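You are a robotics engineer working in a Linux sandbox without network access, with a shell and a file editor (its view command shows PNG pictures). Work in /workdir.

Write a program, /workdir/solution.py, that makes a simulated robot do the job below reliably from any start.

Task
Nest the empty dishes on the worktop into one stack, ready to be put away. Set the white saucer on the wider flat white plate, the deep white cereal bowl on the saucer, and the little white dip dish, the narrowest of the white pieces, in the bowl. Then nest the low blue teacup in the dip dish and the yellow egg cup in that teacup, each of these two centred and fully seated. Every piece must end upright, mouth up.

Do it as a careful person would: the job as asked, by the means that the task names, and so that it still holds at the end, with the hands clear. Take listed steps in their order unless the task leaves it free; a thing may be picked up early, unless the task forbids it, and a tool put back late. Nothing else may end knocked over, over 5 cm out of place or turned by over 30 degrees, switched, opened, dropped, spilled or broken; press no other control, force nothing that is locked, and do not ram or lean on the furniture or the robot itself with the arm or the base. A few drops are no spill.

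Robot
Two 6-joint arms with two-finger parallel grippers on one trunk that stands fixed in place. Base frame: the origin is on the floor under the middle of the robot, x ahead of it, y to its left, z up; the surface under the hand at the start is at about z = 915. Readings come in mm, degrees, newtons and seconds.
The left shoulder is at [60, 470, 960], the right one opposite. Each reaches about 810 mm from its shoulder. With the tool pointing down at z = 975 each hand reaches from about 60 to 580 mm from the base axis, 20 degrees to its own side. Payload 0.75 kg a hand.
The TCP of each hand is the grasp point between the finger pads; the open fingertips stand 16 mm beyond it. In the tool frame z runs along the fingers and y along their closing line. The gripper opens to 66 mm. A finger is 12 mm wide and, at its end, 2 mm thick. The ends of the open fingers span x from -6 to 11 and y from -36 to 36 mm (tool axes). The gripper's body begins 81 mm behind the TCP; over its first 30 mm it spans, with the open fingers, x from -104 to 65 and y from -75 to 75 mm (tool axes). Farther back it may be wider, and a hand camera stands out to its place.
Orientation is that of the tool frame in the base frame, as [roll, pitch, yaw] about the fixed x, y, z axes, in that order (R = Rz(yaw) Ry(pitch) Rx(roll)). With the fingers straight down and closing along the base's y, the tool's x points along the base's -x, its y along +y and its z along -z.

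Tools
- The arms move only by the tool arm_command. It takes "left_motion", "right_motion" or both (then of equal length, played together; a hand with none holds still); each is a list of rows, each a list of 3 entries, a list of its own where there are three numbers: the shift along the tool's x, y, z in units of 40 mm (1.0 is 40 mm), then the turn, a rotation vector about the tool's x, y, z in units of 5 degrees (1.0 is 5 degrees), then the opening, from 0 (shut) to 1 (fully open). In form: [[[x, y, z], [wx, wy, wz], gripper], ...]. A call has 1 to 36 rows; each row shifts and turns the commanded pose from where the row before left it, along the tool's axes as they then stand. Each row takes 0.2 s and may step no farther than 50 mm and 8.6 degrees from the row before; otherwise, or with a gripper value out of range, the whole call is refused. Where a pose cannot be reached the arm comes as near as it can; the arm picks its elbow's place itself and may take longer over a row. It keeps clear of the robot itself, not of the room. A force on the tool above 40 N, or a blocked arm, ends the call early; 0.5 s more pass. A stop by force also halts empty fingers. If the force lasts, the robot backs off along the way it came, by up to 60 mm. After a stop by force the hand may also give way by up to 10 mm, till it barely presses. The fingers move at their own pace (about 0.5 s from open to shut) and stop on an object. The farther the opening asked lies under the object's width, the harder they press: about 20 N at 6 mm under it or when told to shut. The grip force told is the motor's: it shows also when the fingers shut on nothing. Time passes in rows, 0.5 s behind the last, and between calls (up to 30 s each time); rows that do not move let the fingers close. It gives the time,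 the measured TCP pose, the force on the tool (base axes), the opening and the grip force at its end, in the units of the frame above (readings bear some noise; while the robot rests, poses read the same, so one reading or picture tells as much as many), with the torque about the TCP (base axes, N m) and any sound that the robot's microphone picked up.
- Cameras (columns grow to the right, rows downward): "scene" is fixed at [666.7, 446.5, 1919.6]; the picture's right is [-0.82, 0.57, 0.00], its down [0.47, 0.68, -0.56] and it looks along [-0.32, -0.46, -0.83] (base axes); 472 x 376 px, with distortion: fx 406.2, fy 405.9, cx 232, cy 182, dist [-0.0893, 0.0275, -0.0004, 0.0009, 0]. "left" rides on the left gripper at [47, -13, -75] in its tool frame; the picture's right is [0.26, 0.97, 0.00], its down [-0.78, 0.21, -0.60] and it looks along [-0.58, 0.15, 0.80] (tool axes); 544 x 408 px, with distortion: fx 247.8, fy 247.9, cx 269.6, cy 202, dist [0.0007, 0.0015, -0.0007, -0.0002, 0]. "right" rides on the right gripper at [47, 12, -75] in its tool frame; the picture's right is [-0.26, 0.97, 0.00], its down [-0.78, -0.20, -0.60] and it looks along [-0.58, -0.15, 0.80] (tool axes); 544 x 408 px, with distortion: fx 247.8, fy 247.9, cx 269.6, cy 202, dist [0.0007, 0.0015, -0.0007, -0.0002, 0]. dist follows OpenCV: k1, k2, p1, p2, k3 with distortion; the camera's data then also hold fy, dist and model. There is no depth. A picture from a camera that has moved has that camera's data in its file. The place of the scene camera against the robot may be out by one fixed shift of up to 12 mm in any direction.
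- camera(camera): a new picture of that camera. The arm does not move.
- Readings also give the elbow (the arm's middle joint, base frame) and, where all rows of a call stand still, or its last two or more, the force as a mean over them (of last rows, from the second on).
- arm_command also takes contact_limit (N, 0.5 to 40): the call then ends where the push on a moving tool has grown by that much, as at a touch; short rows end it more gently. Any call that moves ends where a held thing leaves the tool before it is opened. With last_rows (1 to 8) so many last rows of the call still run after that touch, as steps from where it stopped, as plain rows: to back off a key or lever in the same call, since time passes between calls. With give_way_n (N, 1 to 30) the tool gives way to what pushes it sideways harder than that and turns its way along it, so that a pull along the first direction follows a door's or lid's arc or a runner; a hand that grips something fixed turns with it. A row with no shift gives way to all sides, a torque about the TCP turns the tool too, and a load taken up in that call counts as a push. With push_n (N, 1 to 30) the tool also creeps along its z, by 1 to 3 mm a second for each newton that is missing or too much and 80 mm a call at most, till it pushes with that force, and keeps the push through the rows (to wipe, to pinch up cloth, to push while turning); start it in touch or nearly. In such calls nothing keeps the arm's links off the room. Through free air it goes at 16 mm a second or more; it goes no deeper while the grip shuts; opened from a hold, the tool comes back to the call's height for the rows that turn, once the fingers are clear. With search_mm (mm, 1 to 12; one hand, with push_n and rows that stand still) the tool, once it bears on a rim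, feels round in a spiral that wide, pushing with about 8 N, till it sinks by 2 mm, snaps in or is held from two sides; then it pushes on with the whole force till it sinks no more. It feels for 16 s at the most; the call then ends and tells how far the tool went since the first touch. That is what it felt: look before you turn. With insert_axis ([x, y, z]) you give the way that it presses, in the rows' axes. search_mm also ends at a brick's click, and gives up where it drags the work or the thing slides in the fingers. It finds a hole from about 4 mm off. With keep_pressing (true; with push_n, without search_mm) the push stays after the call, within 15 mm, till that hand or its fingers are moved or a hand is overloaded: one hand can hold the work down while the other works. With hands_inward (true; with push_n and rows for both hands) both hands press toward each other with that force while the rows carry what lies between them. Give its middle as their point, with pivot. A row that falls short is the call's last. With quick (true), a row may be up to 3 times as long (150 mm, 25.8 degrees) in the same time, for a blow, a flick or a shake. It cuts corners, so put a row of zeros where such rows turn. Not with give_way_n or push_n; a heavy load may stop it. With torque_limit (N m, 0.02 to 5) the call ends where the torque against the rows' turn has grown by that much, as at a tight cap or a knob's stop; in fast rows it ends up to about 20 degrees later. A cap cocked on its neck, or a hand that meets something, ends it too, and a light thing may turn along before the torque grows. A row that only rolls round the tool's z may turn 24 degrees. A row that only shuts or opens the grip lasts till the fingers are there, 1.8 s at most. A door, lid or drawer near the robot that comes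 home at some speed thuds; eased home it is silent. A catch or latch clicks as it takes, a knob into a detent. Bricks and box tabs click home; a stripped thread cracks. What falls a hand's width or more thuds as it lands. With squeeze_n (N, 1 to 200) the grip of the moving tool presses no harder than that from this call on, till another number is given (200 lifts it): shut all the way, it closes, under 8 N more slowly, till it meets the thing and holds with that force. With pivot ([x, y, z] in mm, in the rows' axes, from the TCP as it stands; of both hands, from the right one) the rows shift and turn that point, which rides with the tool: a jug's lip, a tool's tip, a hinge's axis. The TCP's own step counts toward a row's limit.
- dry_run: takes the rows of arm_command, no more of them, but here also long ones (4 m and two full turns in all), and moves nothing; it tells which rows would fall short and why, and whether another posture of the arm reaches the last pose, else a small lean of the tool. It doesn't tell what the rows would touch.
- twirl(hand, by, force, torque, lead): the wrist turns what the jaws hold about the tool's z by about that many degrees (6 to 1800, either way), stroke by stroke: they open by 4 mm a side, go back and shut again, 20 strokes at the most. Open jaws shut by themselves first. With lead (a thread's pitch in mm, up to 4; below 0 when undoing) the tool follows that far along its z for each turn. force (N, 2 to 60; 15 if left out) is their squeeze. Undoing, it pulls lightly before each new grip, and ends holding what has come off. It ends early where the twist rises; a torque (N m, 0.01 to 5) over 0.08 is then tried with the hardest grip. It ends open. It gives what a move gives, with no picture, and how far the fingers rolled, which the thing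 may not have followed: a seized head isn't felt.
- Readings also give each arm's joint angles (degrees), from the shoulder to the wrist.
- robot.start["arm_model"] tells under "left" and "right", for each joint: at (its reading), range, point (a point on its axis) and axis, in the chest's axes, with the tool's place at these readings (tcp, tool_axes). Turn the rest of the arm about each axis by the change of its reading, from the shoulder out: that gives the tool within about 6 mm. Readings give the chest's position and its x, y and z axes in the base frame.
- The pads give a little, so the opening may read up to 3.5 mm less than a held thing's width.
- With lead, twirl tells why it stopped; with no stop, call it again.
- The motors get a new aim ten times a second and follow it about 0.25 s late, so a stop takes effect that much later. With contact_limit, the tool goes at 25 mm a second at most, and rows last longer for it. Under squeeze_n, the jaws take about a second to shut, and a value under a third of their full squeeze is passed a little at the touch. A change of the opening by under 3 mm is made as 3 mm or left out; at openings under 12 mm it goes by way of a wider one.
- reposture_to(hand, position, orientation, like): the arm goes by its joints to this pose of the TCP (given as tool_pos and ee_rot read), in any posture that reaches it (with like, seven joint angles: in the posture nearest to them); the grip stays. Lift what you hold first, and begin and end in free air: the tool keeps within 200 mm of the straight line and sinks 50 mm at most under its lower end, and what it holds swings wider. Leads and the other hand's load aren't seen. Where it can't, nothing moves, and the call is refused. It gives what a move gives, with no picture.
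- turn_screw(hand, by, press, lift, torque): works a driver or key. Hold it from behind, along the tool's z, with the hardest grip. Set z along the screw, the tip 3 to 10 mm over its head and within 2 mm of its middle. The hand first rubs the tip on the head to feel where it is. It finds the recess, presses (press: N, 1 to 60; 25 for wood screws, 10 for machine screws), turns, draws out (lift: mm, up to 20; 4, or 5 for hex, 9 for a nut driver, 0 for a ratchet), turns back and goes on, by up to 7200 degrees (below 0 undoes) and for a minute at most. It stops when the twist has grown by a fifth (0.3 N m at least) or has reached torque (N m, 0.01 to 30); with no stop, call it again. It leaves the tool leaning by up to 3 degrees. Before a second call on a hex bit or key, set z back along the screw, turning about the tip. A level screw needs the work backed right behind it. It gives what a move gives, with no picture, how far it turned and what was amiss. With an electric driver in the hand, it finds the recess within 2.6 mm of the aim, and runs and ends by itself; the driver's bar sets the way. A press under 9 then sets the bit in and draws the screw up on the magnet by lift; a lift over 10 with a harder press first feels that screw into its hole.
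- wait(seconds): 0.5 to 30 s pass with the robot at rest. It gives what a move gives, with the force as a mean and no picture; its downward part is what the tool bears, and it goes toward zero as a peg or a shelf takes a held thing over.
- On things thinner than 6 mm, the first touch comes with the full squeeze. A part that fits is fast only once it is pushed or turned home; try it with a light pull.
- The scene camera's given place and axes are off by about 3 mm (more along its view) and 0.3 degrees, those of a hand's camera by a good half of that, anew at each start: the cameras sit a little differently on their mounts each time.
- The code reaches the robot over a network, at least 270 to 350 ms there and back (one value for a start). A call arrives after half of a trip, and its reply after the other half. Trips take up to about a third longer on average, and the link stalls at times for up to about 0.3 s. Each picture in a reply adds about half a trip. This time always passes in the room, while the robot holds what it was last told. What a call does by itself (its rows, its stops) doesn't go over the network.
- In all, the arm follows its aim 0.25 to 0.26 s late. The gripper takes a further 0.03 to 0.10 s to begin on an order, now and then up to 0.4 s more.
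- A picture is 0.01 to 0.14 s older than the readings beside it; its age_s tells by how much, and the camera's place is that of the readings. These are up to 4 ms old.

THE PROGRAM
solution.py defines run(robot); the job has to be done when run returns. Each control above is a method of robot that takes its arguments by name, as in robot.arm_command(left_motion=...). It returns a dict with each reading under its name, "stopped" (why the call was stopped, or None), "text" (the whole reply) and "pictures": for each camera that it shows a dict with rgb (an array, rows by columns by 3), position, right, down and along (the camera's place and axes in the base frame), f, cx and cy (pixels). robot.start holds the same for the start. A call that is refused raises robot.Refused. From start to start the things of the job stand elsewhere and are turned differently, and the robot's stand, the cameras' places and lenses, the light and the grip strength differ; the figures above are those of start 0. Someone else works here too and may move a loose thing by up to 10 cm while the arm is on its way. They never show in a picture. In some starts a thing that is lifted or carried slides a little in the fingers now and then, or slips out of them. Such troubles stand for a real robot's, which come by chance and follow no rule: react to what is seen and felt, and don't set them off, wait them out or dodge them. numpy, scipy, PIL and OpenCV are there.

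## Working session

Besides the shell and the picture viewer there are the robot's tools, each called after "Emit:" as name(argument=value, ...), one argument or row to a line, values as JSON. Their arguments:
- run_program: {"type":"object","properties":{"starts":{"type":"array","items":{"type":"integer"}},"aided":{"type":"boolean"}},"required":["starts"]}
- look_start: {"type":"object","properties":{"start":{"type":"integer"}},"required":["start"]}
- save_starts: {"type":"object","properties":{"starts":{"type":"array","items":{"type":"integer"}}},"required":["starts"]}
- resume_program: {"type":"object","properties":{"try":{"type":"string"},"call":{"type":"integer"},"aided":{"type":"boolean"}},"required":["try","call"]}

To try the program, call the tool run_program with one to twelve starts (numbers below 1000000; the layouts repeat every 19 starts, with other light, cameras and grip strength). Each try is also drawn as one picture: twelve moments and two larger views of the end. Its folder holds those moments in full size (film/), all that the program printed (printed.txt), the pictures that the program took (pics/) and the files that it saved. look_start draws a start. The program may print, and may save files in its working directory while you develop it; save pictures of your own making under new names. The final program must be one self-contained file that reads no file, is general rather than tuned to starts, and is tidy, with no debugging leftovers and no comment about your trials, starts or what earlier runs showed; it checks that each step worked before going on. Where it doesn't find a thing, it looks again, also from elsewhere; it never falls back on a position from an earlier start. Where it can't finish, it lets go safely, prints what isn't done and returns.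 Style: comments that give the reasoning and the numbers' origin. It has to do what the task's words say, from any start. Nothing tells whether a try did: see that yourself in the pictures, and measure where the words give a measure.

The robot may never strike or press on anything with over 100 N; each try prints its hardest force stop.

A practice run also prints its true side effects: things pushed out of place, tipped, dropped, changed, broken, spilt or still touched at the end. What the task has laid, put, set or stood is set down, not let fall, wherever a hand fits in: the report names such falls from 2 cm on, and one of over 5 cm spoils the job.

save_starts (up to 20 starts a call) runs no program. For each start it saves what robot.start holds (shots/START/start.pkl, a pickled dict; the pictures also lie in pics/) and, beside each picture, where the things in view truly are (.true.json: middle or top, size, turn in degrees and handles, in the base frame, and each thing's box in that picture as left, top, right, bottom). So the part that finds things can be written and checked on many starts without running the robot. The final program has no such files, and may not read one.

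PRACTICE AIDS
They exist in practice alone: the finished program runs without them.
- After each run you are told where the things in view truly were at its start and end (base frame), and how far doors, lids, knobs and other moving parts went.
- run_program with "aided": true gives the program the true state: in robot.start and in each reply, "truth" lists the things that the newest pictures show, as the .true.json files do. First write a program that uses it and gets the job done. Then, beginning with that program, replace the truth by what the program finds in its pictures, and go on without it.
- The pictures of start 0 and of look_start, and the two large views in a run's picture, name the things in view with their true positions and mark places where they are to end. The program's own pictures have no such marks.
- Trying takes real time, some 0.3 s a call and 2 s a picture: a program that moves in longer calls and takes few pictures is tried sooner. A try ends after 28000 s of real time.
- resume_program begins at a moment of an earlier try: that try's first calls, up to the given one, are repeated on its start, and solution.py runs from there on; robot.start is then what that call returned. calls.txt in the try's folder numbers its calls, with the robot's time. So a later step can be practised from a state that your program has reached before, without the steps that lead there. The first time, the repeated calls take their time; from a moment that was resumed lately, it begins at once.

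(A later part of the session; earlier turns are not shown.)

```bash
cd /workdir; cat src/d_plan.py
```

```text
# ---------------------------------------------------------------- planning

HEADROOM = 30              # kept on every way: the joints sag by up to 1 cm, and the readings err by as much
STANDOFF = 45              # the fingers come and go from this far out, which is clear of every rim
OVERVIEW = 110             # from this far back the hand's camera has the whole of a dish between the fingers
CLUTTER_TOP = TABLE + 285  # over the tallest things at the back, kettle and bottles
MIDDLE, HALF_DEPTH, HALF_WIDTH = np.array([520, 80, TABLE]), 340, 780  # the part of the top within reach
BEARINGS = np.arange(0, 360, 10)


def lack(room, wanted):
    """The cost of having less room than is wanted."""
    return (np.maximum(wanted - room, 0) / 12) ** 2


def height(spheres):
    return (spheres[..., 2] - spheres[..., 3]).min(-1) - TABLE


@dataclass(frozen=True)
class Hold:
    """A way for an arm to hold a dish; being round, the dish offers it at any bearing of its rim."""
    arm: Arm
    shape: Shape
    pitch: float
    side: int

    def on(self, dish, bearing, standoff=0):
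        """The tool's pose on the dish, or this far out along the fingers' way."""
        grip = self.shape.grip
        outward, _, along_wall = about(Y_AXIS, grip.lean).T
        y, z = self.side * outward, -along_wall
        R = np.c_[np.cross(y, z), y, z] @ about(Y_AXIS, self.pitch)
        # Pitched fingers turn about the TCP, which keeps what touches the wall evenly about the bearing.
        place = [grip.tips[0], 0, grip.tips[1]] + along_wall * (R @ TIPS @ z)
        place += about(Y_AXIS, grip.slope) @ UP * standoff
        return dish.pose @ frame(about(UP, bearing), np.zeros(3)) @ frame(R, place)

    def facing(self, dish, bearing, distance):
        """The pose on the dish, drawn back along the fingers so that the camera has it in view."""
        return self.on(dish, bearing) @ frame(np.eye(3), [10, 0, -distance])

    @property
    def load(self):
        """The dish as it is expected to hang, in the tool frame."""
        dish = Dish(self.shape, np.zeros(3))
        pose = self.on(dish, 0)
        return dish.moved(inv(pose) @ turned_about(apply(pose, TIPS), Y_AXIS * -self.shape.grip.sag))


@dataclass(frozen=True)
class Move:
    """The plan for carrying a dish: where its foot passes, at which bearing it is held there, and where it ends."""
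    cost: float
    hold: Hold
    origin: np.ndarray
    feet: np.ndarray
    bearings: np.ndarray
    spot: np.ndarray  # on the bare worktop; None for the stack

    @property
    def postures(self):
        poses = shifted(self.hold.on(Dish(self.hold.shape, np.zeros(3)), self.bearings), self.feet)
        return self.hold.arm.joints(self.hold.arm.eased(poses))


class Worktop:
    """What is known to stand where, and the room that this leaves."""

    def __init__(self, arms):
        self.arms = arms
        self.loose = {}           # the dishes that are not yet part of the stack, by shape
        self.stack = []           # plate first
        self.places = []          # each dish that a hand has seen, wherever it stood
        self.handle = 0           # the bearing of the teacup's handle
        self.failed = Counter()   # how often each hold has gone wrong

    @property
    def next(self):
        return ORDER[len(self.stack)] if len(self.stack) < len(ORDER) else None

    def aside(self, shape):
        """The teacup's handle comes to lie on the dip dish's rim, which puts the cup 5 mm away from it."""
        return about(UP, self.handle) @ X_AXIS * (-5 if shape.handle else 0)

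    def leaning(self, shape):
        """The axis of a seated dish; the handle also leans the teacup by 4 degrees, and with it the egg cup."""
        return UP if shape.colour == WHITE else unit(self.aside(TEACUP) + 70 * UP)

    @property
    def seat(self):
        """Where the next dish's foot is to stand."""
        seat = self.stack[-1].foot * FLAT + UP * (TABLE + sum(d.shape.floor for d in self.stack))
        if self.next is TEACUP:  # its handle touches the bowl's wall unless it keeps 3 mm off the bowl's middle too
            away, bowl = unit(self.aside(TEACUP)), self.stack[ORDER.index(BOWL)]
            seat += away * (3 + np.clip((bowl.foot - seat) @ away, 0, 6))
        return seat

    def seated(self, doubt):
        """The stack with each dish standing on the floor of the last, under where its middle was seen."""
        dishes, level = [], TABLE
        for dish in self.stack:
            axis, half = self.leaning(dish.shape), dish.shape.height / 2
            foot = dish.middle * FLAT + UP * (level + half) - axis * half
            dishes.append(Dish(dish.shape, foot, axis, ON_TABLE if dish.shape is PLATE else doubt))
            level += dish.shape.floor
        return dishes

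    def fault(self, dish, under):
        """How badly a dish sits in another, as a share of what is allowed: off centre, too high or tilted.

        The allowances are what a seated dish may show, with 3 mm and 3 degrees for the measurement.
        """
        x, y, z = dish.middle - under.middle - self.aside(dish.shape)
        high = z - (dish.shape.height - under.shape.height) / 2 - under.shape.floor
        return max(np.hypot(x, y) / dish.shape.leeway, high / 6, length(swing(dish.axis, self.leaning(dish.shape))) / 8)

    def on_stack(self, dish):
        return (dish.foot[2] > dish.settled.foot[2] + 3
                and length((dish.foot - self.stack[0].foot)[:2]) < PLATE.radius + dish.shape.wall[0][0])

    def group(self, shape, doubt=None):
        """The dish as last seen on the worktop; or else the stack and what lies loose in it, all with this doubt."""
        if shape is not PLATE and not self.on_stack(self.loose[shape]):
            return [self.loose[shape].settled]
        inside = list(filter(self.on_stack, self.loose.values()))
        if doubt is None:
            return [*self.seated(NUDGED), *inside]
        return [*self.seated(doubt), *(replace(dish, doubt=doubt) for dish in inside)]

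    def whereabouts(self, shape):
        """The groups to look for, likeliest first: a dish that was held may have dropped into the stack, or off it."""
        groups = [self.group(shape)]
        if shape is self.next and self.loose[shape].spread > 2:
            groups.append([*self.seated(NUDGED), Dish(shape, self.seat, doubt=FALLEN)])
        if groups[0][0].shape is not shape:
            groups.append([self.loose[shape].settled])
        return groups

    def record(self, group):
        """Note where a group of dishes has been seen."""
        if group[0].shape is PLATE:
            stack = group[:1]
            for under, before, dish in zip(self.stack, self.stack[1:], group[1:]):
                # A dish that is all but hidden is taken to have gone with the one under it.
                stack.append(dish if dish.plain else before.stepped(stack[-1].middle - under.middle))
            self.stack, group = stack, group[len(stack):]
        self.loose.update({dish.shape: dish for dish in group})

    def has_room_for(self, group):
        """Whether that is on the top, and no other dish is known to stand there, which would then be what was seen."""
        dish = group[0]
        others = [d for d in (*self.stack[:1], *self.loose.values()) if d.shape is not dish.shape and d.spread < 1]
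        return (abs(dish.foot - MIDDLE)[:2] < [HALF_DEPTH, HALF_WIDTH]).all() and all(
            length((other.foot - dish.foot)[:2]) > 0.6 * (other.shape.radius + dish.shape.radius) for other in others)

    def cylinders(self, ignored):
        """Tops and radii of upright cylinders round the dishes and the arms' bases."""
        cylinders = [(d.top + UP * d.shape.radius * length(d.axis[:2]), d.shape.extent)
                     for d in (*self.stack, *self.loose.values()) if d.shape not in ignored]
        return [np.array(c) for c in zip(*cylinders, *((arm.shoulder + UP * 30, 80) for arm in self.arms))]

    def gap(self, spheres, ignored=()):
        tops, radii = self.cylinders(ignored)
        out, over = length(spheres[..., None, :2] - tops[:, :2]) - radii, spheres[..., None, 2] - tops[:, 2]
        distance = np.where((out > 0) & (over > 0), np.hypot(out, over), np.maximum(out, over))
        return (distance - spheres[..., 3:]).min((-1, -2))

    def overhang(self, spheres):
        """How far the spheres reach back among the tub, rack and other things that are not modelled.

        Sure to be free is only the front of the top and a wedge that opens from each dish toward the robot.
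        """
        x, y, z, radius = np.moveaxis(spheres, -1, 0)
        free = np.full(x.shape, 380.0)
        for dish in self.places:
            aside = np.maximum(abs(y - dish.foot[1]) - max(dish.shape.radius, 45), 0)
            free = np.maximum(free, dish.foot[0] + max(dish.shape.radius + 12, 55) - 1.5 * aside)
        return np.where(z - radius < CLUTTER_TOP, x + radius - free, -100).max(-1)

    def trouble(self, arm, poses, opening=FULL_OPENING, ignored=(), lean=0):
        """The cost of poses: strain, and being near dishes, the clutter or, with the gripper's body, the worktop."""
        postures = arm.joints(arm.eased(poses, lean))
        cost = strain(postures)
        spheres = arm.spheres(postures[cost < np.inf], opening)
        cost[cost < np.inf] += (lack(self.gap(spheres, ignored), HEADROOM) + lack(-self.overhang(spheres), 10)
                                + 2 * lack(height(spheres[:, 2 * len(FINGER):]), HEADROOM))
        return cost

    def route(self, hold, dish, spot):
        """The easiest move with this hold, or None.

        The dish goes level, low and straight, and is turned about its own axis on the way as the joints
        need it: the cheapest chain of bearings is found by dynamic programming.
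        """
        arm, shape, opening = hold.arm, hold.shape, hold.shape.grip.approach
        goal, origin = Dish(shape, self.seat if spot is None else spot), Dish(shape, np.zeros(3))
        ends = []
        for end in (dish, goal):
            ignored = [shape] + [d.shape for d in self.stack if self.on_stack(end)]
            on, off = (self.trouble(arm, hold.on(end, BEARINGS, standoff), opening, ignored, lean)
                       for standoff, lean in ((0, 0), (STANDOFF, 6)))
            # Short reaches sag least, and a wrist near its middle is ready for the next turn.
            postures = arm.joints(hold.on(end, BEARINGS))
            ends.append(np.maximum(on, off)
                        + (length(arm.chain(postures)[1] - arm.shoulder) / 700) ** 4 + (postures[:, 5] / 200) ** 2)
            if ends[-1].min() == np.inf:
                return None
        ends[0] += np.minimum(self.trouble(arm, hold.facing(dish, BEARINGS, OVERVIEW), ignored=[shape]), 20) / 2
        # A cup that lies is stood up on the way, and has to be held where the lower finger clears the worktop.
        poses = hold.on(dish, BEARINGS)
        room = poses[:, 2] @ [*TIPS, 1] - abs(poses[:, 2, 1]) * opening / 2 - TABLE
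        ends[0] += np.where(room > 4, 3 * lack(room, 15) * bool(shape.tipped), np.inf)
        if shape.handle:  # the fingers keep away from it
            ends[0][abs(wrap(BEARINGS - self.handle)) < 50] = np.inf
        feet = np.linspace(dish.foot, goal.foot, 13)
        tops, radii = self.cylinders([shape])
        ramps = tops[:, 2] - np.maximum(length(feet[:, None, :2] - tops[:, :2]) - radii - shape.extent - HEADROOM, 0)
        feet[:, 2] = np.maximum(ramps.max(1), TABLE) + HEADROOM - hold.load.moved(hold.on(origin, 0)).lowest
        table = self.trouble(arm, shifted(hold.on(origin, BEARINGS), feet[:, None]), 0, [shape], lean=15)
        table[1:-1] *= 0.1
        cost, choices = ends[0] + table[0] / 2, []
        for row in table[1:]:
            options = np.array([np.roll(cost, step) + 0.025 * step ** 2 for step in range(-2, 3)])
            choices.append(options.argmin(0) - 2)
            cost = options.min(0) + row
        cost += ends[1]
        chain = [cost.argmin()]
        for steps in reversed(choices):
            chain.insert(0, (chain[0] - steps[chain[0]]) % len(BEARINGS))
        # The camera is off the fingers' plane, and sees more of a leaning wall from its inner side.
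        extra = (hold.pitch / 36) ** 2 + (hold.side * arm.mount[1, 3] > 0) * shape.grip.lean / 30 + 1.5 * self.failed[hold]
        origin = np.r_[dish.middle[:2], dish.lowest]
        return Move(cost.min() + extra, hold, origin, feet, BEARINGS[chain], spot) if cost.min() < np.inf else None

    def plan(self, dish, spot=None):
        """The easiest move that takes the dish to the stack or a spot, or None."""
        most = dish.shape.grip.pitch[spot is not None and not self.on_stack(dish)]
        pitches = {0, most, -most, *range(12, most, 12), *range(-12, -most, -12)}
        moves = [self.route(Hold(arm, dish.shape, pitch, side), dish, spot)
                 for arm, pitch, side in product(self.arms, pitches, (1, -1))]
        return min(filter(None, moves), key=lambda move: move.cost, default=None)

    def relay(self, dish, view):
        """The move to a bare spot from which the dish is easy to bring to the stack, or None."""
        def stretch(*ends):
            # An arm works best about 450 mm from its shoulder.
            return min(sum(((length(end - arm.shoulder) - 450) / 200) ** 4 for end in ends) for arm in self.arms)

        spots = MIDDLE + grid(220, 600, 25)
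        skins = Dish(dish.shape, np.zeros(3)).skin() + np.insert(spots, 3, 0, 1)[:, None]
        front = min(d.foot[0] - d.shape.radius for d in self.places)  # the top is sure to reach this far
        margin = dish.shape.radius + 20  # the dish is set down by the readings, which err by up to 15 mm
        free = (view.bare(spots, margin, self.places) & (spots[:, 0] > front + margin)
                & (self.gap(skins, [dish.shape]) > HEADROOM) & (self.overhang(skins) < 0))
        # Distance alone says which spots are worth planning for.
        spots = sorted(spots[free], key=lambda spot: stretch(dish.foot, spot) + stretch(spot, self.seat))
        pairs = filter(all, ((self.plan(dish, spot), self.plan(Dish(dish.shape, spot))) for spot in spots))
        return min(islice(pairs, 12), key=lambda pair: pair[0].cost + pair[1].cost, default=[None])[0]

    def best_move(self, dish, view):
        """The move to the stack, or else to a spot on the way there, or None.

        A far dish is known only to within 3 cm as yet, so it is tried even if it seems that much out of reach.
        """
        inward = unit(min((arm.shoulder - dish.foot for arm in self.arms), key=length) * FLAT)
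        for nearer in (dish.stepped(inward * by) for by in (0, 15, 30)):
            move = self.plan(nearer) or self.relay(nearer, view)
            if move:
                return move
        return None

    def vantage(self, arm, dishes, distance, earlier=()):
        """Cost and posture for looking at dishes from about this far, and from another side than the earlier eyes."""
        other, = (a for a in self.arms if a is not arm)
        obstacle = other.spheres(other.posture if other.load else other.rest, other.opening)
        target = np.mean([d.top for d in dishes[-2:]], axis=0)
        yaw, slope, roll, stretch = np.array(list(product(range(-90, 91, 15), range(25, 66, 10), range(0, 360, 30),
                                                          (1, 1.25, 1.55, 1.9)))).T
        sight = about(UP, heading(target - arm.shoulder) + yaw) @ about(Y_AXIS, 90 + slope) @ about(UP, roll)
        eyes = target - (distance * stretch)[:, None] * sight[:, :, 2]
        # The gap between the open fingers lies 5 degrees over the middle of the picture.
        poses = frame(sight @ about(X_AXIS, -5), eyes) @ inv(arm.mount)
        postures = arm.joints(poses)
        # A flat view shows little of a dish, and a far one shows it small.
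        cost = strain(postures) + lack(slope, 50) + 4 * (stretch - 1) + (length(postures - arm.rest) / 130) ** 2
        for eye in earlier:
            cost += lack(np.degrees(np.arccos(np.clip(sight[:, :, 2] @ unit(target - eye), -1, 1))), 40)
        best = np.argsort(cost)[:min(np.isfinite(cost).sum(), 250)]
        cost, eyes, postures, spheres = cost[best], eyes[best], postures[best], arm.spheres(postures[best])
        cost += (lack(self.gap(spheres), HEADROOM) + lack(-self.overhang(spheres), 10) + lack(height(spheres), 90)
                 + lack(apart(spheres, obstacle), 80))
        # The other hand should hide little of the rim, there and lower down.
        rims = np.vstack([circle(dishes[-1].shape.radius, 0, 12) + top for top in (dishes[-1].top, target)])
        lines, centres = unit(rims - eyes[:, None]), obstacle[:, :3] - eyes[:, None]
        misses = length(np.cross(lines[:, :, None], centres[:, None])) - obstacle[:, 3]
        cost += 6 * (misses.min(2) < 5).mean(1)
        for i in np.argsort(cost):
            way = subdivided([arm.posture, postures[i], arm.rest], 4)
            if not other.load or apart(arm.spheres(way), obstacle).min() > 45:
                return cost[i], postures[i]
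        return np.inf, None

    def clear_way(self, arm, postures):
        """The way through these postures, drawn back from the clutter and raised over the dishes as far as needed."""
        def body(way):
            return arm.spheres(way, arm.opening, arm.load)

        def ramped(needs):
            # Each need holds for 2 cm to either side and then eases off at 45 degrees.
            return (needs - np.maximum(abs(marks[:, None] - marks) - 20, 0)).max(1).clip(0)

        way = subdivided([arm.posture, *postures], 2.5 if arm.load else 3.5)
        marks = np.r_[0, np.cumsum(length(np.diff(body(way)[..., :3], axis=0)).mean(1))]
        pulls = np.minimum(ramped(self.overhang(body(way))), 1.5 * np.minimum(marks, marks[-1] - marks))
        way = arm.nudged(way, np.outer(-pulls, X_AXIS))
        rises = np.arange(0, 151, 6)
        spheres = body(arm.nudged(way[:, None], np.outer(rises, UP)))
        clear = np.minimum(np.minimum(self.gap(spheres), height(spheres)), HEADROOM - 4)
        way = arm.nudged(way, np.outer(ramped(rises[clear.argmax(1)]), UP))
        return [*way, postures[-1]]
```

```bash
cd /workdir; cat src/e_job.py
```

```text
# ---------------------------------------------------------------- the job

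# How far a hand's camera may be from where it is thought to be, against the dishes that it sees.
AFTER_TRAVEL = doubt_of(30, 6, 2.5)
AFTER_STEP = doubt_of(3, 2.5, 1)
UNMOVED = doubt_of(0.5, 0.3, 0.1)
MOST_STEPS, MOST_SETBACKS, MOST_PLACINGS = 60, 10, 4  # a job without mishaps takes about 20 steps


def moved_to(dishes, spot):
    return [d.stepped((spot - dishes[0].foot) * FLAT) for d in dishes]


class Job:
    def __init__(self, robot):
        self.robot = robot
        self.arms = [Arm(robot, side) for side in ("left", "right")]
        self.top = Worktop(self.arms)
        self.move = None           # the move in progress
        self.unsure = []           # the shapes that have to be looked at before anything more is carried
        self.placings = Counter()  # how often each shape has been set on the stack

    # ------------------------------------------------------------ moving

    def travel(self, arm, postures):
        """Take a hand and its load through these postures; an idle arm gets out of the way first."""
        self.park(other for other in self.arms if other is not arm)
        arm.follow(self.top.clear_way(arm, postures))

    def park(self, arms):
        for arm in arms:
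            if not arm.load and abs(arm.posture - arm.rest).max() > 8:
                arm.follow(self.top.clear_way(arm, [arm.rest]))

    # ------------------------------------------------------------ finding

    def look(self, arm, dishes, halves, earlier=None, doubt=AFTER_TRAVEL, scale=1.0, least=0.7):
        """Find dishes that stand together in a new hand picture, searching ever wider; None if they are not in it."""
        view = arm.picture(doubt, scale)
        for half in halves:
            # A cup that is far from where it was may well have tipped over.
            found = best_of(locate(view, way, half) for way in (ways_to_lie(dishes) if half > 100 else [dishes]))
            if earlier:
                found = found.joined(earlier)
            if found.sure(least) and self.top.has_room_for(found.as_from(view)):
                return found.shifted(arm.learn(found))
        return None

    def examine(self, dishes, arms, distance, earlier=None, halves=(40, 140), tries=1, least=0.7):
        """Go and look at dishes where they are thought to be, with the handiest of these arms."""
        tried = [earlier.views[-1].eye] if earlier else []
        for _ in range(tries):
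            _, posture, arm = min(((*self.top.vantage(a, dishes, distance, tried), a) for a in arms), key=lambda v: v[0])
            if posture is None:
                break
            self.travel(arm, [posture])
            found = self.look(arm, dishes, halves, earlier, least=least)
            if found:
                return found
            tried.append(arm.eye)
            distance *= 1.15
        return None

    def second_side(self, found, arms, distance):
        """Add a picture of a dish in or over the stack: one alone cannot well tell too high from too near."""
        self.top.record(found.dishes[:-1])
        dishes = [*self.top.seated(IN_STACK), replace(found.dishes[-1], doubt=ASKEW)]
        return self.examine(dishes, arms, distance, found, (25,), tries=2, least=0.65)

    def scene(self):
        self.park(self.arms)
        return View(self.robot.camera(camera="scene")["pictures"]["scene"])

    def guesses(self, view, ways):
        """The places on the whole top where the scene camera may show a group in one of these ways, likeliest first."""
        fits = [Sighting([view.shifted(-shift)], dishes).fitted(3) for dishes in (moved_to(way, MIDDLE) for way in ways)
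                for shift in view.search(dishes, HALF_DEPTH, HALF_WIDTH, count=6)]
        fits.sort(key=lambda fit: -sum(d.match * np.sqrt(d.seen) for d in fit.dishes))
        guesses = []
        for guess in (fit.as_from(view) for fit in fits):
            if self.top.has_room_for(guess) and all(length(guess[0].foot - better[0].foot) > 100 for better in guesses):
                guesses.append(guess)
        return guesses

    def survey(self):
        """Guess where all the dishes are, to have each looked at before anything is carried among them."""
        view = self.scene()
        # The cups go first: their colour makes them sure, and the dip dish has the teacup's rim.
        for shape in (TEACUP, EGG_CUP, PLATE, BOWL, SAUCER, DIP_DISH):
            dishes = [Dish(shape, MIDDLE)]
            self.top.record([*self.guesses(view, [dishes]), dishes][0])
        self.unsure = sorted(ORDER, key=lambda shape: -self.top.group(shape)[0].foot[1])

    def glance(self):
        """Check by the scene camera that nobody has shifted a dish, and follow any that has been."""
        view = self.scene()
        for shape in (PLATE, *self.top.loose):
            group = self.top.group(shape, IN_STACK)
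            if group[0].shape is shape:
                here = locate(view, group, 30)
                if here.dishes[0].seen > 0.5 and here.rating < 0.6:
                    near = locate(view, group, 140)
                    there = near.as_from(view)
                    if near.rating > max(0.7, here.rating + 0.25) and self.top.has_room_for(there):
                        self.top.record(there)
                        if length(there[0].foot - group[0].foot) > 45:  # more than the cameras can disagree by
                            self.unsure.append(shape)
        return view

    def search(self, dishes):
        """Find dishes afresh: by the scene camera's guesses, then by going over the top with the hands."""
        for guess in self.guesses(self.scene(), ways_to_lie(dishes))[:4]:
            found = self.examine(guess, self.arms, 300)
            if found:
                return found
        for spot in sorted(MIDDLE + grid(100, 750, 240) - [40, 0, 0], key=lambda spot: spot[1]):
            found = self.examine(moved_to(dishes, spot), self.arms, 400, halves=(260,))
            if found:
                return found
        raise Lost(f"the {dishes[-1].shape.name} is nowhere to be seen")

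    def find(self, shape):
        """Look closely for a dish where it may be, failing that everywhere; if it sits well, it joins the stack."""
        top, groups = self.top, self.top.whereabouts(shape)
        found = next(filter(None, (self.examine(group, self.arms, 280, tries=2) for group in groups)), None)
        found = found or self.search(next(group for group in groups if group[0].shape is shape))
        nested = found.dishes[0].shape is not shape
        if nested:
            found = self.second_side(found, self.arms, 230) or found
        top.record(found.dishes)
        top.places.append(found.dishes[0])
        if shape.handle:
            top.handle = found.views[-1].handle_bearing(found.dishes[-1])
        if nested and shape is top.next:
            # Each further try may shift the others, so a dish that has been set down twice gets more leeway.
            if top.fault(top.loose[shape], top.stack[-1]) < (1 if self.placings[shape] < 2 else 1.5):
                top.stack.append(top.loose.pop(shape))
            else:
                print(f"The {shape.name} does not sit well.")

    # ------------------------------------------------------------ handling

    def pick(self, move):
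        """Pinch the dish, guided by the hand's own camera, and lift it."""
        hold, bearing, top = move.hold, move.bearings[0], self.top
        arm, shape = hold.arm, hold.shape
        dish = top.loose[shape]
        self.travel(arm, [arm.joints(hold.facing(dish, bearing, OVERVIEW))])
        found = self.look(arm, top.group(shape, IN_STACK), (25,), least=0.58)
        if found:
            top.record(found.dishes)
            arm.reach(hold.facing(found.dishes[-1], bearing, STANDOFF), within=4, tries=2)
            found = self.look(arm, top.group(shape, IN_STACK), (8,), doubt=AFTER_STEP, scale=0.6, least=0.55)
        if not found:
            raise Setback(f"the {shape.name} is not where it was")
        top.record(found.dishes)
        dish = found.dishes[-1].moved(arm.pose @ arm.mount @ inv(found.views[-1].pose))  # against the hand, just as seen
        arm.opening = shape.grip.approach
        arm.reach(hold.on(dish, bearing, 34), within=2)
        arm.reach(hold.on(dish, bearing, 8), within=2, tries=1)
        arm.reach(hold.on(dish, bearing), within=1.2, tries=4)
        if arm.reach(hold.on(dish, bearing), within=3, tries=3) > 5:  # a stretched arm sticks and slips by that much
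            raise Setback(f"the fingers do not get down on the {shape.name}")
        arm.open_to(0)
        if arm.width < shape.grip.least:
            raise Setback(f"the fingers have missed the {shape.name}")
        arm.load = hold.load
        del top.loose[shape]
        arm.reach(shifted(arm.pose, UP * (move.feet[0, 2] - dish.lowest)), within=6, tries=2, step=5)

    def poised(self, hold, bearing, seat, height=0):
        """The tool pose that has the load, as it sits in the fingers, this high over its seat."""
        def levelled(pose, part=np.eye(3)):
            return turned_about(apply(pose, TIPS), part @ swing(hold.arm.load.moved(pose).axis, UP)) @ pose

        pose = hold.on(Dish(hold.shape, seat), bearing)
        outward = about(UP, bearing) @ X_AXIS
        # A dish that hangs is levelled only sideways, since the fingers have no room to lean any further.
        pose = levelled(pose, np.outer(outward, outward)) if hold.shape.grip.sag else levelled(pose)
        # The saucer turns level about the fingertips as it is set down; the others tip down when let go.
        ending = hold.arm.load.moved(levelled(pose) if hold.shape is SAUCER else pose)
        lowest = hold.arm.load.moved(pose).lowest if height else ending.lowest
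        return shifted(pose, seat + UP * height - [*ending.foot[:2], lowest])

    def let_go(self, hold, bearing, dish):
        """Open the fingers and draw them out along the dish's wall, which ends the move."""
        arm = hold.arm
        arm.load, self.top.loose[hold.shape] = None, dish
        arm.open_to(max(hold.shape.grip.release, arm.opening), 2)
        way_out = (hold.on(dish, bearing, STANDOFF) - hold.on(dish, bearing))[:3, 3]
        arm.reach(shifted(arm.pose, way_out), within=10, tries=2, step=5)
        arm.opening, self.move = FULL_OPENING, None
        self.unsure.append(hold.shape)

    def stand(self, hold, bearing, spot):
        """Set the load down on a spot by the readings alone, 2 mm low so that it does not fall."""
        hold.arm.reach(self.poised(hold, bearing, spot, 10), within=2, tries=3)
        hold.arm.reach(self.poised(hold, bearing, spot - 2 * UP), within=2, tries=1, step=3)
        self.let_go(hold, bearing, Dish(hold.shape, spot, doubt=ASKEW))

    def adopt(self, arm, found):
        """Take over the load's tilt as the watching hand saw it; returns by how much the two hands differ."""
        self.top.record(found.dishes[:-1])
        pose, seen = arm.pose, found.dishes[-1]
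        load = arm.load.moved(pose)
        load = load.moved(turned_about(apply(pose, TIPS), swing(load.axis, seen.axis)))
        arm.load = load.moved(inv(pose))
        return load.top - seen.top

    def nest(self, hold, bearing):
        """Lower the load into the stack, step by step under the other hand's eye."""
        arm, shape, top = hold.arm, hold.shape, self.top
        watcher, = (other for other in self.arms if other is not arm)

        def first_side():
            load = replace(arm.load.moved(arm.pose), doubt=CARRIED)
            return self.examine([*top.seated(IN_STACK), load], [watcher], 320, halves=(40,), tries=3, least=0.65)

        found = first_side()
        found = found and (self.second_side(found, [watcher], 320) or first_side())
        if not found:
            raise Setback(f"the {shape.name} does not show over the stack")
        offset, vantage = self.adopt(arm, found), found.views[-1]
        rim = max(d.top[2] for d in top.stack) - top.seat[2]
        for level in sorted({rim + 8, min(rim + 8, 28), 6}, reverse=True):
            for _ in range(3 if level > 6 else 1):  # low down, the load would only chase what it pushes aside
                arm.reach(self.poised(hold, bearing, top.seat + offset, level), within=1.2, tries=3, step=6)
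                view = watcher.picture(UNMOVED)
                view.pose, view.pivot = vantage.pose, vantage.pivot
                load = arm.load.moved(arm.pose).stepped(-offset)
                # Along the line of sight the readings are trusted more than the picture.
                ray = np.r_[unit(load.top - vantage.eye), 0, 0]
                doubts = [doubt_of(3, 3, 2) - 8.5 * np.outer(ray, ray)] + [CARRIED] * bool(level > rim)  # it may have slid
                fits = (locate(view, [*top.seated(IN_STACK), replace(load, doubt=doubt)], 0) for doubt in doubts)
                # Where the stack or the hand hides the load, the readings serve for the short way that is left.
                offset = next((self.adopt(arm, fit) for fit in fits if fit.sure(0.65) and fit.dishes[-1].plain), offset)
                if length((self.poised(hold, bearing, top.seat + offset, level) - arm.pose)[:2, 3]) < 1.8:
                    break
        arm.reach(self.poised(hold, bearing, top.seat + offset), within=2, tries=1 + (shape is SAUCER), step=3)
        self.placings[shape] += 1
        self.let_go(hold, bearing, Dish(shape, top.seat, doubt=ASKEW))

    def carry(self, shape):
        """Take a loose dish to the stack, or else to a bare spot on the way there."""
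        if self.placings[shape] >= MOST_PLACINGS:
            raise Lost(f"the {shape.name} will not sit")
        top, view = self.top, self.glance()
        if self.unsure:
            return
        move = self.move = top.best_move(top.loose[shape], view)
        if not move:
            raise Lost(f"no arm can bring the {shape.name} to the stack")
        self.pick(move)
        self.glance()
        if PLATE in self.unsure:
            raise Setback("the stack has been shifted")
        self.travel(move.hold.arm, move.postures)
        if shape.handle:
            top.handle += move.bearings[-1] - move.bearings[0]
        if move.spot is None:
            self.nest(move.hold, move.bearings[-1])
        else:
            self.stand(move.hold, move.bearings[-1], move.spot)

    def abandon(self, move):
        """End a move that has gone wrong: put the dish back if it is still held, and draw the hand out."""
        hold, top = move.hold, self.top
        arm = hold.arm
        top.failed[hold] += 1
        reply = self.robot.wait(seconds=0.5)
        for each in self.arms:
            each.read(reply)
            each.command = None  # a stop drops the commanded poses
        if not arm.load:
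            return self.let_go(hold, move.bearings[0], replace(top.loose[hold.shape], doubt=FALLEN))
        foot = arm.load.moved(arm.pose).foot
        passed = length((move.feet - foot) * FLAT).argmin()
        if arm.holding:
            arm.reach(shifted(arm.pose, UP * max(move.feet[passed, 2] - foot[2], 0)), within=8, tries=2, step=5)
            self.travel(arm, move.postures[passed::-1])
            self.stand(hold, move.bearings[0], move.origin)
            self.unsure.append(PLATE)
        else:
            below = np.r_[foot[:2], min(foot[2], top.seat[2])]
            self.let_go(hold, move.bearings[passed], Dish(hold.shape, below, doubt=FALLEN))

    def step(self):
        """Do what comes next: clear up a mishap, look at what is in doubt, add a dish.  False when all is done."""
        top = self.top
        if not top.stack:
            self.survey()
        elif self.move:
            self.abandon(self.move)
        elif self.unsure:
            shape = self.unsure[0]
            if shape is PLATE or shape in top.loose:
                self.find(shape)
            self.unsure = [other for other in self.unsure if other is not shape]
        elif top.next:
            self.carry(top.next)
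        else:
            self.park(self.arms)
            return False
        return True

    def work(self):
        setbacks = 0
        for _ in range(MOST_STEPS):
            try:
                if not self.step():
                    return
            except Setback as setback:
                print("Setback:", setback)
                setbacks += 1
                if setbacks == MOST_SETBACKS:
                    break
        raise Lost("too much has gone wrong")

    def give_up(self):
        """Put back what is held and take the hands away, as far as the arms will go."""
        for _ in range(3):
            with suppress(Setback, self.robot.Refused):
                if self.move:
                    self.abandon(self.move)
                self.park(self.arms)
                return


def run(robot):
    job = Job(robot)
    try:
        job.work()
    except (Lost, robot.Refused) as reason:
        job.give_up()
        print(f"Stopped: {reason}.")
    stack = job.top.stack
    missing = [shape.name for shape in ORDER[len(stack):]]
    askew = [dish.shape.name for under, dish in zip(stack, stack[1:]) if job.top.fault(dish, under) > 1.5]
    print("Not in the stack: " + ", ".join(missing) if missing else "All six dishes are nested.")
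    if askew:
        print("Pushed off centre on the way:", ", ".join(askew))
```

```bash
cd /workdir; cp -r src src_v4; cat dev/ed.py dev/load.py dev/tplan.py dev/tlieplan.py dev/block_dev.py dev/build.sh dev/brief.sh
```

```text
def sub(f,a,b,n=1):
    f='/workdir/src/'+{'A':'a_model','B':'b_vision','C':'c_arm','D':'d_plan','E':'e_job'}[f]+'.py'
    s=open(f).read(); assert s.count(a)==n,(f,a,s.count(a)); open(f,'w').write(s.replace(a,b))
import sys,pickle,time; sys.path.insert(0,'/workdir/dev')
exec(''.join(open(f'/workdir/src/{n}.py').read() for n in ('a_model','b_vision','c_arm','d_plan','e_job')))
from layout import layout,N,axis_of
from mont import mont
np.set_printoptions(precision=1,suppress=True,linewidth=200)
class R: pass
def start(s):
    r=R(); r.start=pickle.load(open(f'/workdir/shots/{s}/start.pkl','rb')); return r
from load import *
for s in map(int,sys.argv[1:]) if len(sys.argv)>1 else range(19):
    r=start(s); job=Job(r); top=job.top; th=layout(s); t0=time.time()
    for sh,n in zip(ORDER,N):
        top.places.append(Dish(sh,np.r_[axis_of(th[n])[:2],TABLE])); top.record(top.places[-1:])
    top.handle=th['teacup']['yaw']; view=View(r.start['pictures']['scene']); line=f'{s:2d}'
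    for sh in ORDER[1:]:
        m=top.plan(top.loose[sh])
        if not m:
            m=top.relay(top.loose[sh],view)
            if not m: line+=' NONE'; break
            line+=f' ({m.hold.arm.side[0]}{m.hold.pitch} {m.cost:.1f} {m.spot[0]:.0f},{m.spot[1]:.0f} e{m.postures[-1][2]:.0f})'; top.record([Dish(sh,m.spot)]); m=top.plan(top.loose[sh])
        arm=m.hold.arm; arm.reading=arm.tool(m.postures[-1])
        arm.load=m.hold.load; arm.opening=0; top.loose.pop(sh)
        w,=[a for a in job.arms if a is not arm]; w.reading=w.tool(w.rest); w.opening=66
        D=[*top.stack,arm.load.moved(arm.pose)]
        c1,p1=top.vantage(w,D,320); e1=(w.tool(p1)@w.mount)[:3,3]; w.reading=w.tool(p1); c2,p2=top.vantage(w,D,320,[e1]); e2=(w.tool(p2)@w.mount)[:3,3]
        T=D[-1].top; ang=length(swing(unit(e1-T),unit(e2-T))); T=(T+D[-2].top)/2
        v=lambda e,p:f'{length(e-T)/10:.0f}/{np.degrees(np.arcsin(unit(e-T)[2])):.0f}'+('U' if abs(p[5]+p[3]*np.cos(np.radians(p[4])))>100 else '')
        line+=f' |{arm.side[0]}{m.hold.pitch} {m.cost:.1f} {v(e1,p1)} {v(e2,p2)} {ang:.0f}'
        arm.load=None; top.stack.append(Dish(sh,top.seat))
    print(line,f'{time.time()-t0:.0f}s',flush=True)
from load import *
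rng=np.random.default_rng(int(sys.argv[1]))
for s in rng.permutation(19)[:10]:
  for sh in (TEACUP,EGG_CUP):
    r=start(s); job=Job(r); top=job.top; th=layout(s); t0=time.time()
    for q,n in zip(ORDER,N):
        top.places.append(Dish(q,np.r_[axis_of(th[n])[:2],TABLE])); top.record(top.places[-1:])
    top.handle=th['teacup']['yaw']; view=View(r.start['pictures']['scene'])
    while top.next is not sh: top.loose.pop(top.next); top.stack.append(Dish(top.next,top.seat))
    a=top.loose[sh].foot; b=top.stack[0].foot
    while True:
        p=a+(b-a)*rng.uniform(0,1)+rng.normal(size=3)*FLAT*(25 if sh is TEACUP else 70)
        if length(p-b)>100+sh.radius and p[0]>300 and p[0]<a[0]+20: break
    az=rng.uniform(0,360); d=Dish(sh,p).at_rest(az); top.loose[sh]=d; top.places.append(d); top.handle=az+rng.choice([-55,55])
    m=top.best_move(d,view); line=f'{s:2d} {sh.name[:3]} {p[:2]} d{length(p-b):.0f} az{az:.0f}'
    if m:
        arm=m.hold.arm; q0=arm.joints(m.hold.on(d,m.bearings[0])); P=m.hold.on(d,m.bearings[0])
        line+=f' {arm.side} p{m.hold.pitch} c{m.cost:.1f} {m.spot} b{wrap(m.bearings[0]-az):.0f} fingers{np.degrees(np.arccos(-P[2,2])):.0f} dq{np.round(m.postures[0]-q0)}'
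    print(line,f'{time.time()-t0:.0f}s',flush=True)


# ======== development only
import pickle,sys,time,traceback
NAME={'plate':'side plate','bowl':'cereal bowl'}
np.set_printoptions(precision=1,suppress=True,linewidth=200)
def true_mid(t,sh):
    c=np.array(t['centre'],float)
    if t['name']=='teacup':
        a=np.radians(t['yaw']); c[:2]-=13*np.array([np.cos(a),np.sin(a)])
    return c
def box_mid(d): return d.middle
class Spy:
    def __init__(s,robot): s.r=robot; s.Refused=robot.Refused; s.start=robot.start; s.truth={}; s.n=0; s.log=[]; s.last=robot.start; s.take(robot.start); s.f=open('trace.txt','w')
    def take(s,rep):
        for t in rep.get('truth',[]) or []: s.truth[t['name']]=t
    def p(s,*a): print(*a,file=s.f,flush=True)
    def __getattr__(s,name):
        def call(**k):
            if s.n>=520: raise RuntimeError('too many calls')
            rep=getattr(s.r,name)(**k); s.n+=1; s.take(rep)
            if 'left_tool_pos' in rep: s.last=rep
            odd=[l for l in rep.get('text','').split('\n') if not l.startswith(('left_','right_','chest','clock','left joints','right joints','truth')) and 'pics/' not in l and l.strip() and 'stops so far' not in l]
            if odd and name!='camera': s.p('   !!',s.n,' | '.join(odd)[:200],rep.get('left_grip_width'),rep.get('right_grip_width'))
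            return rep
        return call
    def t(s,sh): return s.truth.get(NAME.get(sh.name,sh.name))
    def ts(s,sh):
        t=s.t(sh); return f"{true_mid(t,sh)}t{t.get('tilt')}" if t else '?'
def pack(d): return dict(name=d.shape.name,foot=d.foot,axis=d.axis,doubt=d.doubt,match=d.match,seen=d.seen)
def packv(v): return dict(n=v.picture.get('n'),pose=v.pose,pivot=v.pivot,doubt=v.doubt,scale=v.scale)
SPY=[]; PICS={}; JL=[]
def show(found,tag,given=None,half=None):
    R=SPY[0]; view=found.views[-1]; D=found.dishes; d=D[-1]
    im=view.picture['rgb'][:,:,::-1].copy()
    for x in D:
        for u in (view.project(view.edges(x,D,6*view.scale)[0])+.5)/view.scale-.5: cv2.circle(im,tuple(np.rint(u).astype(int).tolist()),1,(0,0,255) if x is d else (0,160,0),-1)
    cv2.imwrite(f'fit{R.n:03d}_{d.shape.name[:3]}.jpg',im)
    R.log.append(dict(n=R.n,tag=tag,views=[packv(v) for v in found.views],found=[pack(x) for x in D],truth=dict(R.truth),half=half,given=given and (packv(given[0]),[pack(x) for x in given[1]])))
    s=f"  {R.n} {tag} {d.shape.name[:3]} "+' '.join(f'{x.match:.2f}/{x.seen:.1f}' for x in D)+f" t{d.tilt:.1f}"
    if len(D)==1:
        off=(given[0].eye-view.eye)*FLAT if given else 0
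        s+=f" est{(box_mid(d)+off)[:2]} true{R.ts(d.shape)}"
    else:
        rel=box_mid(d)-box_mid(D[-2]); s+=f" rel{rel}"
        if R.t(d.shape) and R.t(D[-2].shape): s+=f" err{rel-true_mid(R.t(d.shape),d.shape)+true_mid(R.t(D[-2].shape),D[-2].shape)} T{R.t(d.shape).get('tilt')}"
    R.p(s)
_locate=locate
def locate(view,dishes,half):
    found=_locate(view,dishes,half); f=sys._getframe(1)
    if f.f_code.co_name=='glance':
        d=found.as_from(view)[-1]; R=SPY[0]; view.picture['n']=R.n; PICS[R.n]=view.picture
        R.log.append(dict(n=R.n,tag='glance',views=[packv(v) for v in found.views],found=[pack(x) for x in found.dishes],truth=dict(R.truth),half=half,given=(packv(view),[pack(x) for x in dishes])))
        if half>100 or found.rating<0.6: R.p(f'  {R.n} glance{half} {d.shape.name[:3]} {found.rating:.2f} {d.match:.2f}/{d.seen:.1f} est{d.foot[:2]} true{R.ts(d.shape)}')
        return found
    show(found,f.f_code.co_name[:5].replace('<gene','watch') if f.f_code.co_name!='look' else f.f_back.f_code.co_name[:4],(view,dishes),half); return found
_fitted=Sighting.fitted
def fitted(self,widest=5):
    found=_fitted(self,widest)
    if len(self.views)>1: show(found,'BOTH')
    return found
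Sighting.fitted=fitted
_picture=Arm.picture
def picture(self,*a,**k):
    v=_picture(self,*a,**k); v.picture['n']=SPY[0].n; PICS[SPY[0].n]=v.picture; return v
Arm.picture=picture
def state(job):
    R=SPY[0]; return ' '.join(f'{sh.name[:3]}{R.ts(sh)}' for sh in ORDER[max(len(job.top.stack)-2,0):len(job.top.stack)+1])
JOB=[]
_open=Arm.open_to
def open_to(self,opening,steps=1):
    R=SPY[0]
    if opening: R.p('  ',R.n,'seat w',self.width,state(JOB[0]))
    _open(self,opening,steps); R.p('  ',R.n,'open' if opening else 'shut','w',self.width,state(JOB[0]) if opening else R.ts(JOB[0].move.hold.shape))
Arm.open_to=open_to
_let_go=Job.let_go
def let_go(self,*a): _let_go(self,*a); SPY[0].p('  ',SPY[0].n,'out',state(self))
Job.let_go=let_go
_pick=Job.pick
def pick(self,m):
    SPY[0].p('PLAN',SPY[0].n,m.hold.shape.name,m.hold.arm.side,'pitch',m.hold.pitch,'side',m.hold.side,'bearings',m.bearings[0],m.bearings[-1],'cost %.1f'%m.cost,m.spot,'handle',self.top.handle)
    _pick(self,m); SPY[0].p('  ',SPY[0].n,'lifted w',m.hold.arm.width,SPY[0].ts(m.hold.shape))
Job.pick=pick
_step=Job.step
def step(self):
    if self.top.stack and not self.unsure and not self.move: SPY[0].p('STACK',' '.join(f'{self.top.fault(d,u):.2f}' for u,d in zip(self.top.stack,self.top.stack[1:])),'|',' '.join(SPY[0].ts(d.shape) for d in self.top.stack))
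    return _step(self)
Job.step=step
_follow=Arm.follow
def follow(self,postures):
    q0=self.posture; p0=self.play.copy()
    _follow(self,postures)
    JL.append(dict(n=self.robot.n,side=self.side,cmd=self.command,q=self.joints(self.reading),goal=postures[-1]-self.offsets,q0=q0-self.offsets,play0=p0,play=self.play.copy(),load=self.load.shape.name if self.load else None,rows=len(postures),dp=(self.tool(postures[-1])-self.pose)[:3,3],F=self.robot.last.get(self.side+'_ft_force'),offsets=self.offsets,fn=sys._getframe(1).f_code.co_name))
Arm.follow=follow
_init=Job.__init__
def init(self,robot): _init(self,robot); JOB.append(self)
Job.__init__=init
_run=run
def run(robot):
    R=Spy(robot); SPY.append(R); t0=time.time()
    import builtins
    globals()['print']=lambda *a,**k:(builtins.print(*a,**k), None if 'file' in k else builtins.print('##',R.n,*a,file=R.f,flush=True))
    try: _run(R)
    except Exception as e:
        R.p(traceback.format_exc()[-900:]); builtins.print('ENDED',repr(e))
    finally:
        R.p('calls',R.n,'real',round(time.time()-t0),'cpu',round(time.process_time()))
        for p in PICS.values(): p['rgb']=cv2.imencode('.png',p['rgb'])[1]
        pickle.dump((R.log,PICS),open('log.pkl','wb')); pickle.dump(JL,open('joints.pkl','wb'))
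#!/bin/bash
# build.sh [devblock...]
cd /workdir
cat src/a_model.py src/b_vision.py src/c_arm.py src/d_plan.py src/e_job.py "$@" > solution.py
python3 -m py_compile solution.py && wc -l solution.py
#!/bin/bash
# brief.sh run...   condensed trace
for r in "$@"; do echo "=== $r"; head -400 runs/$r/trace.txt | grep -E "^##|^PLAN| out |stopped|^calls|Error|lifted|BOTH.*T[0-9]+$" | grep -v BOTH | sed -E 's/ +/ /g; s/\. / /g; s/\.\]/]/g; s/bearings/b/; s/ handle.*//; s/ cost / c/' | cut -c1-150; done
```

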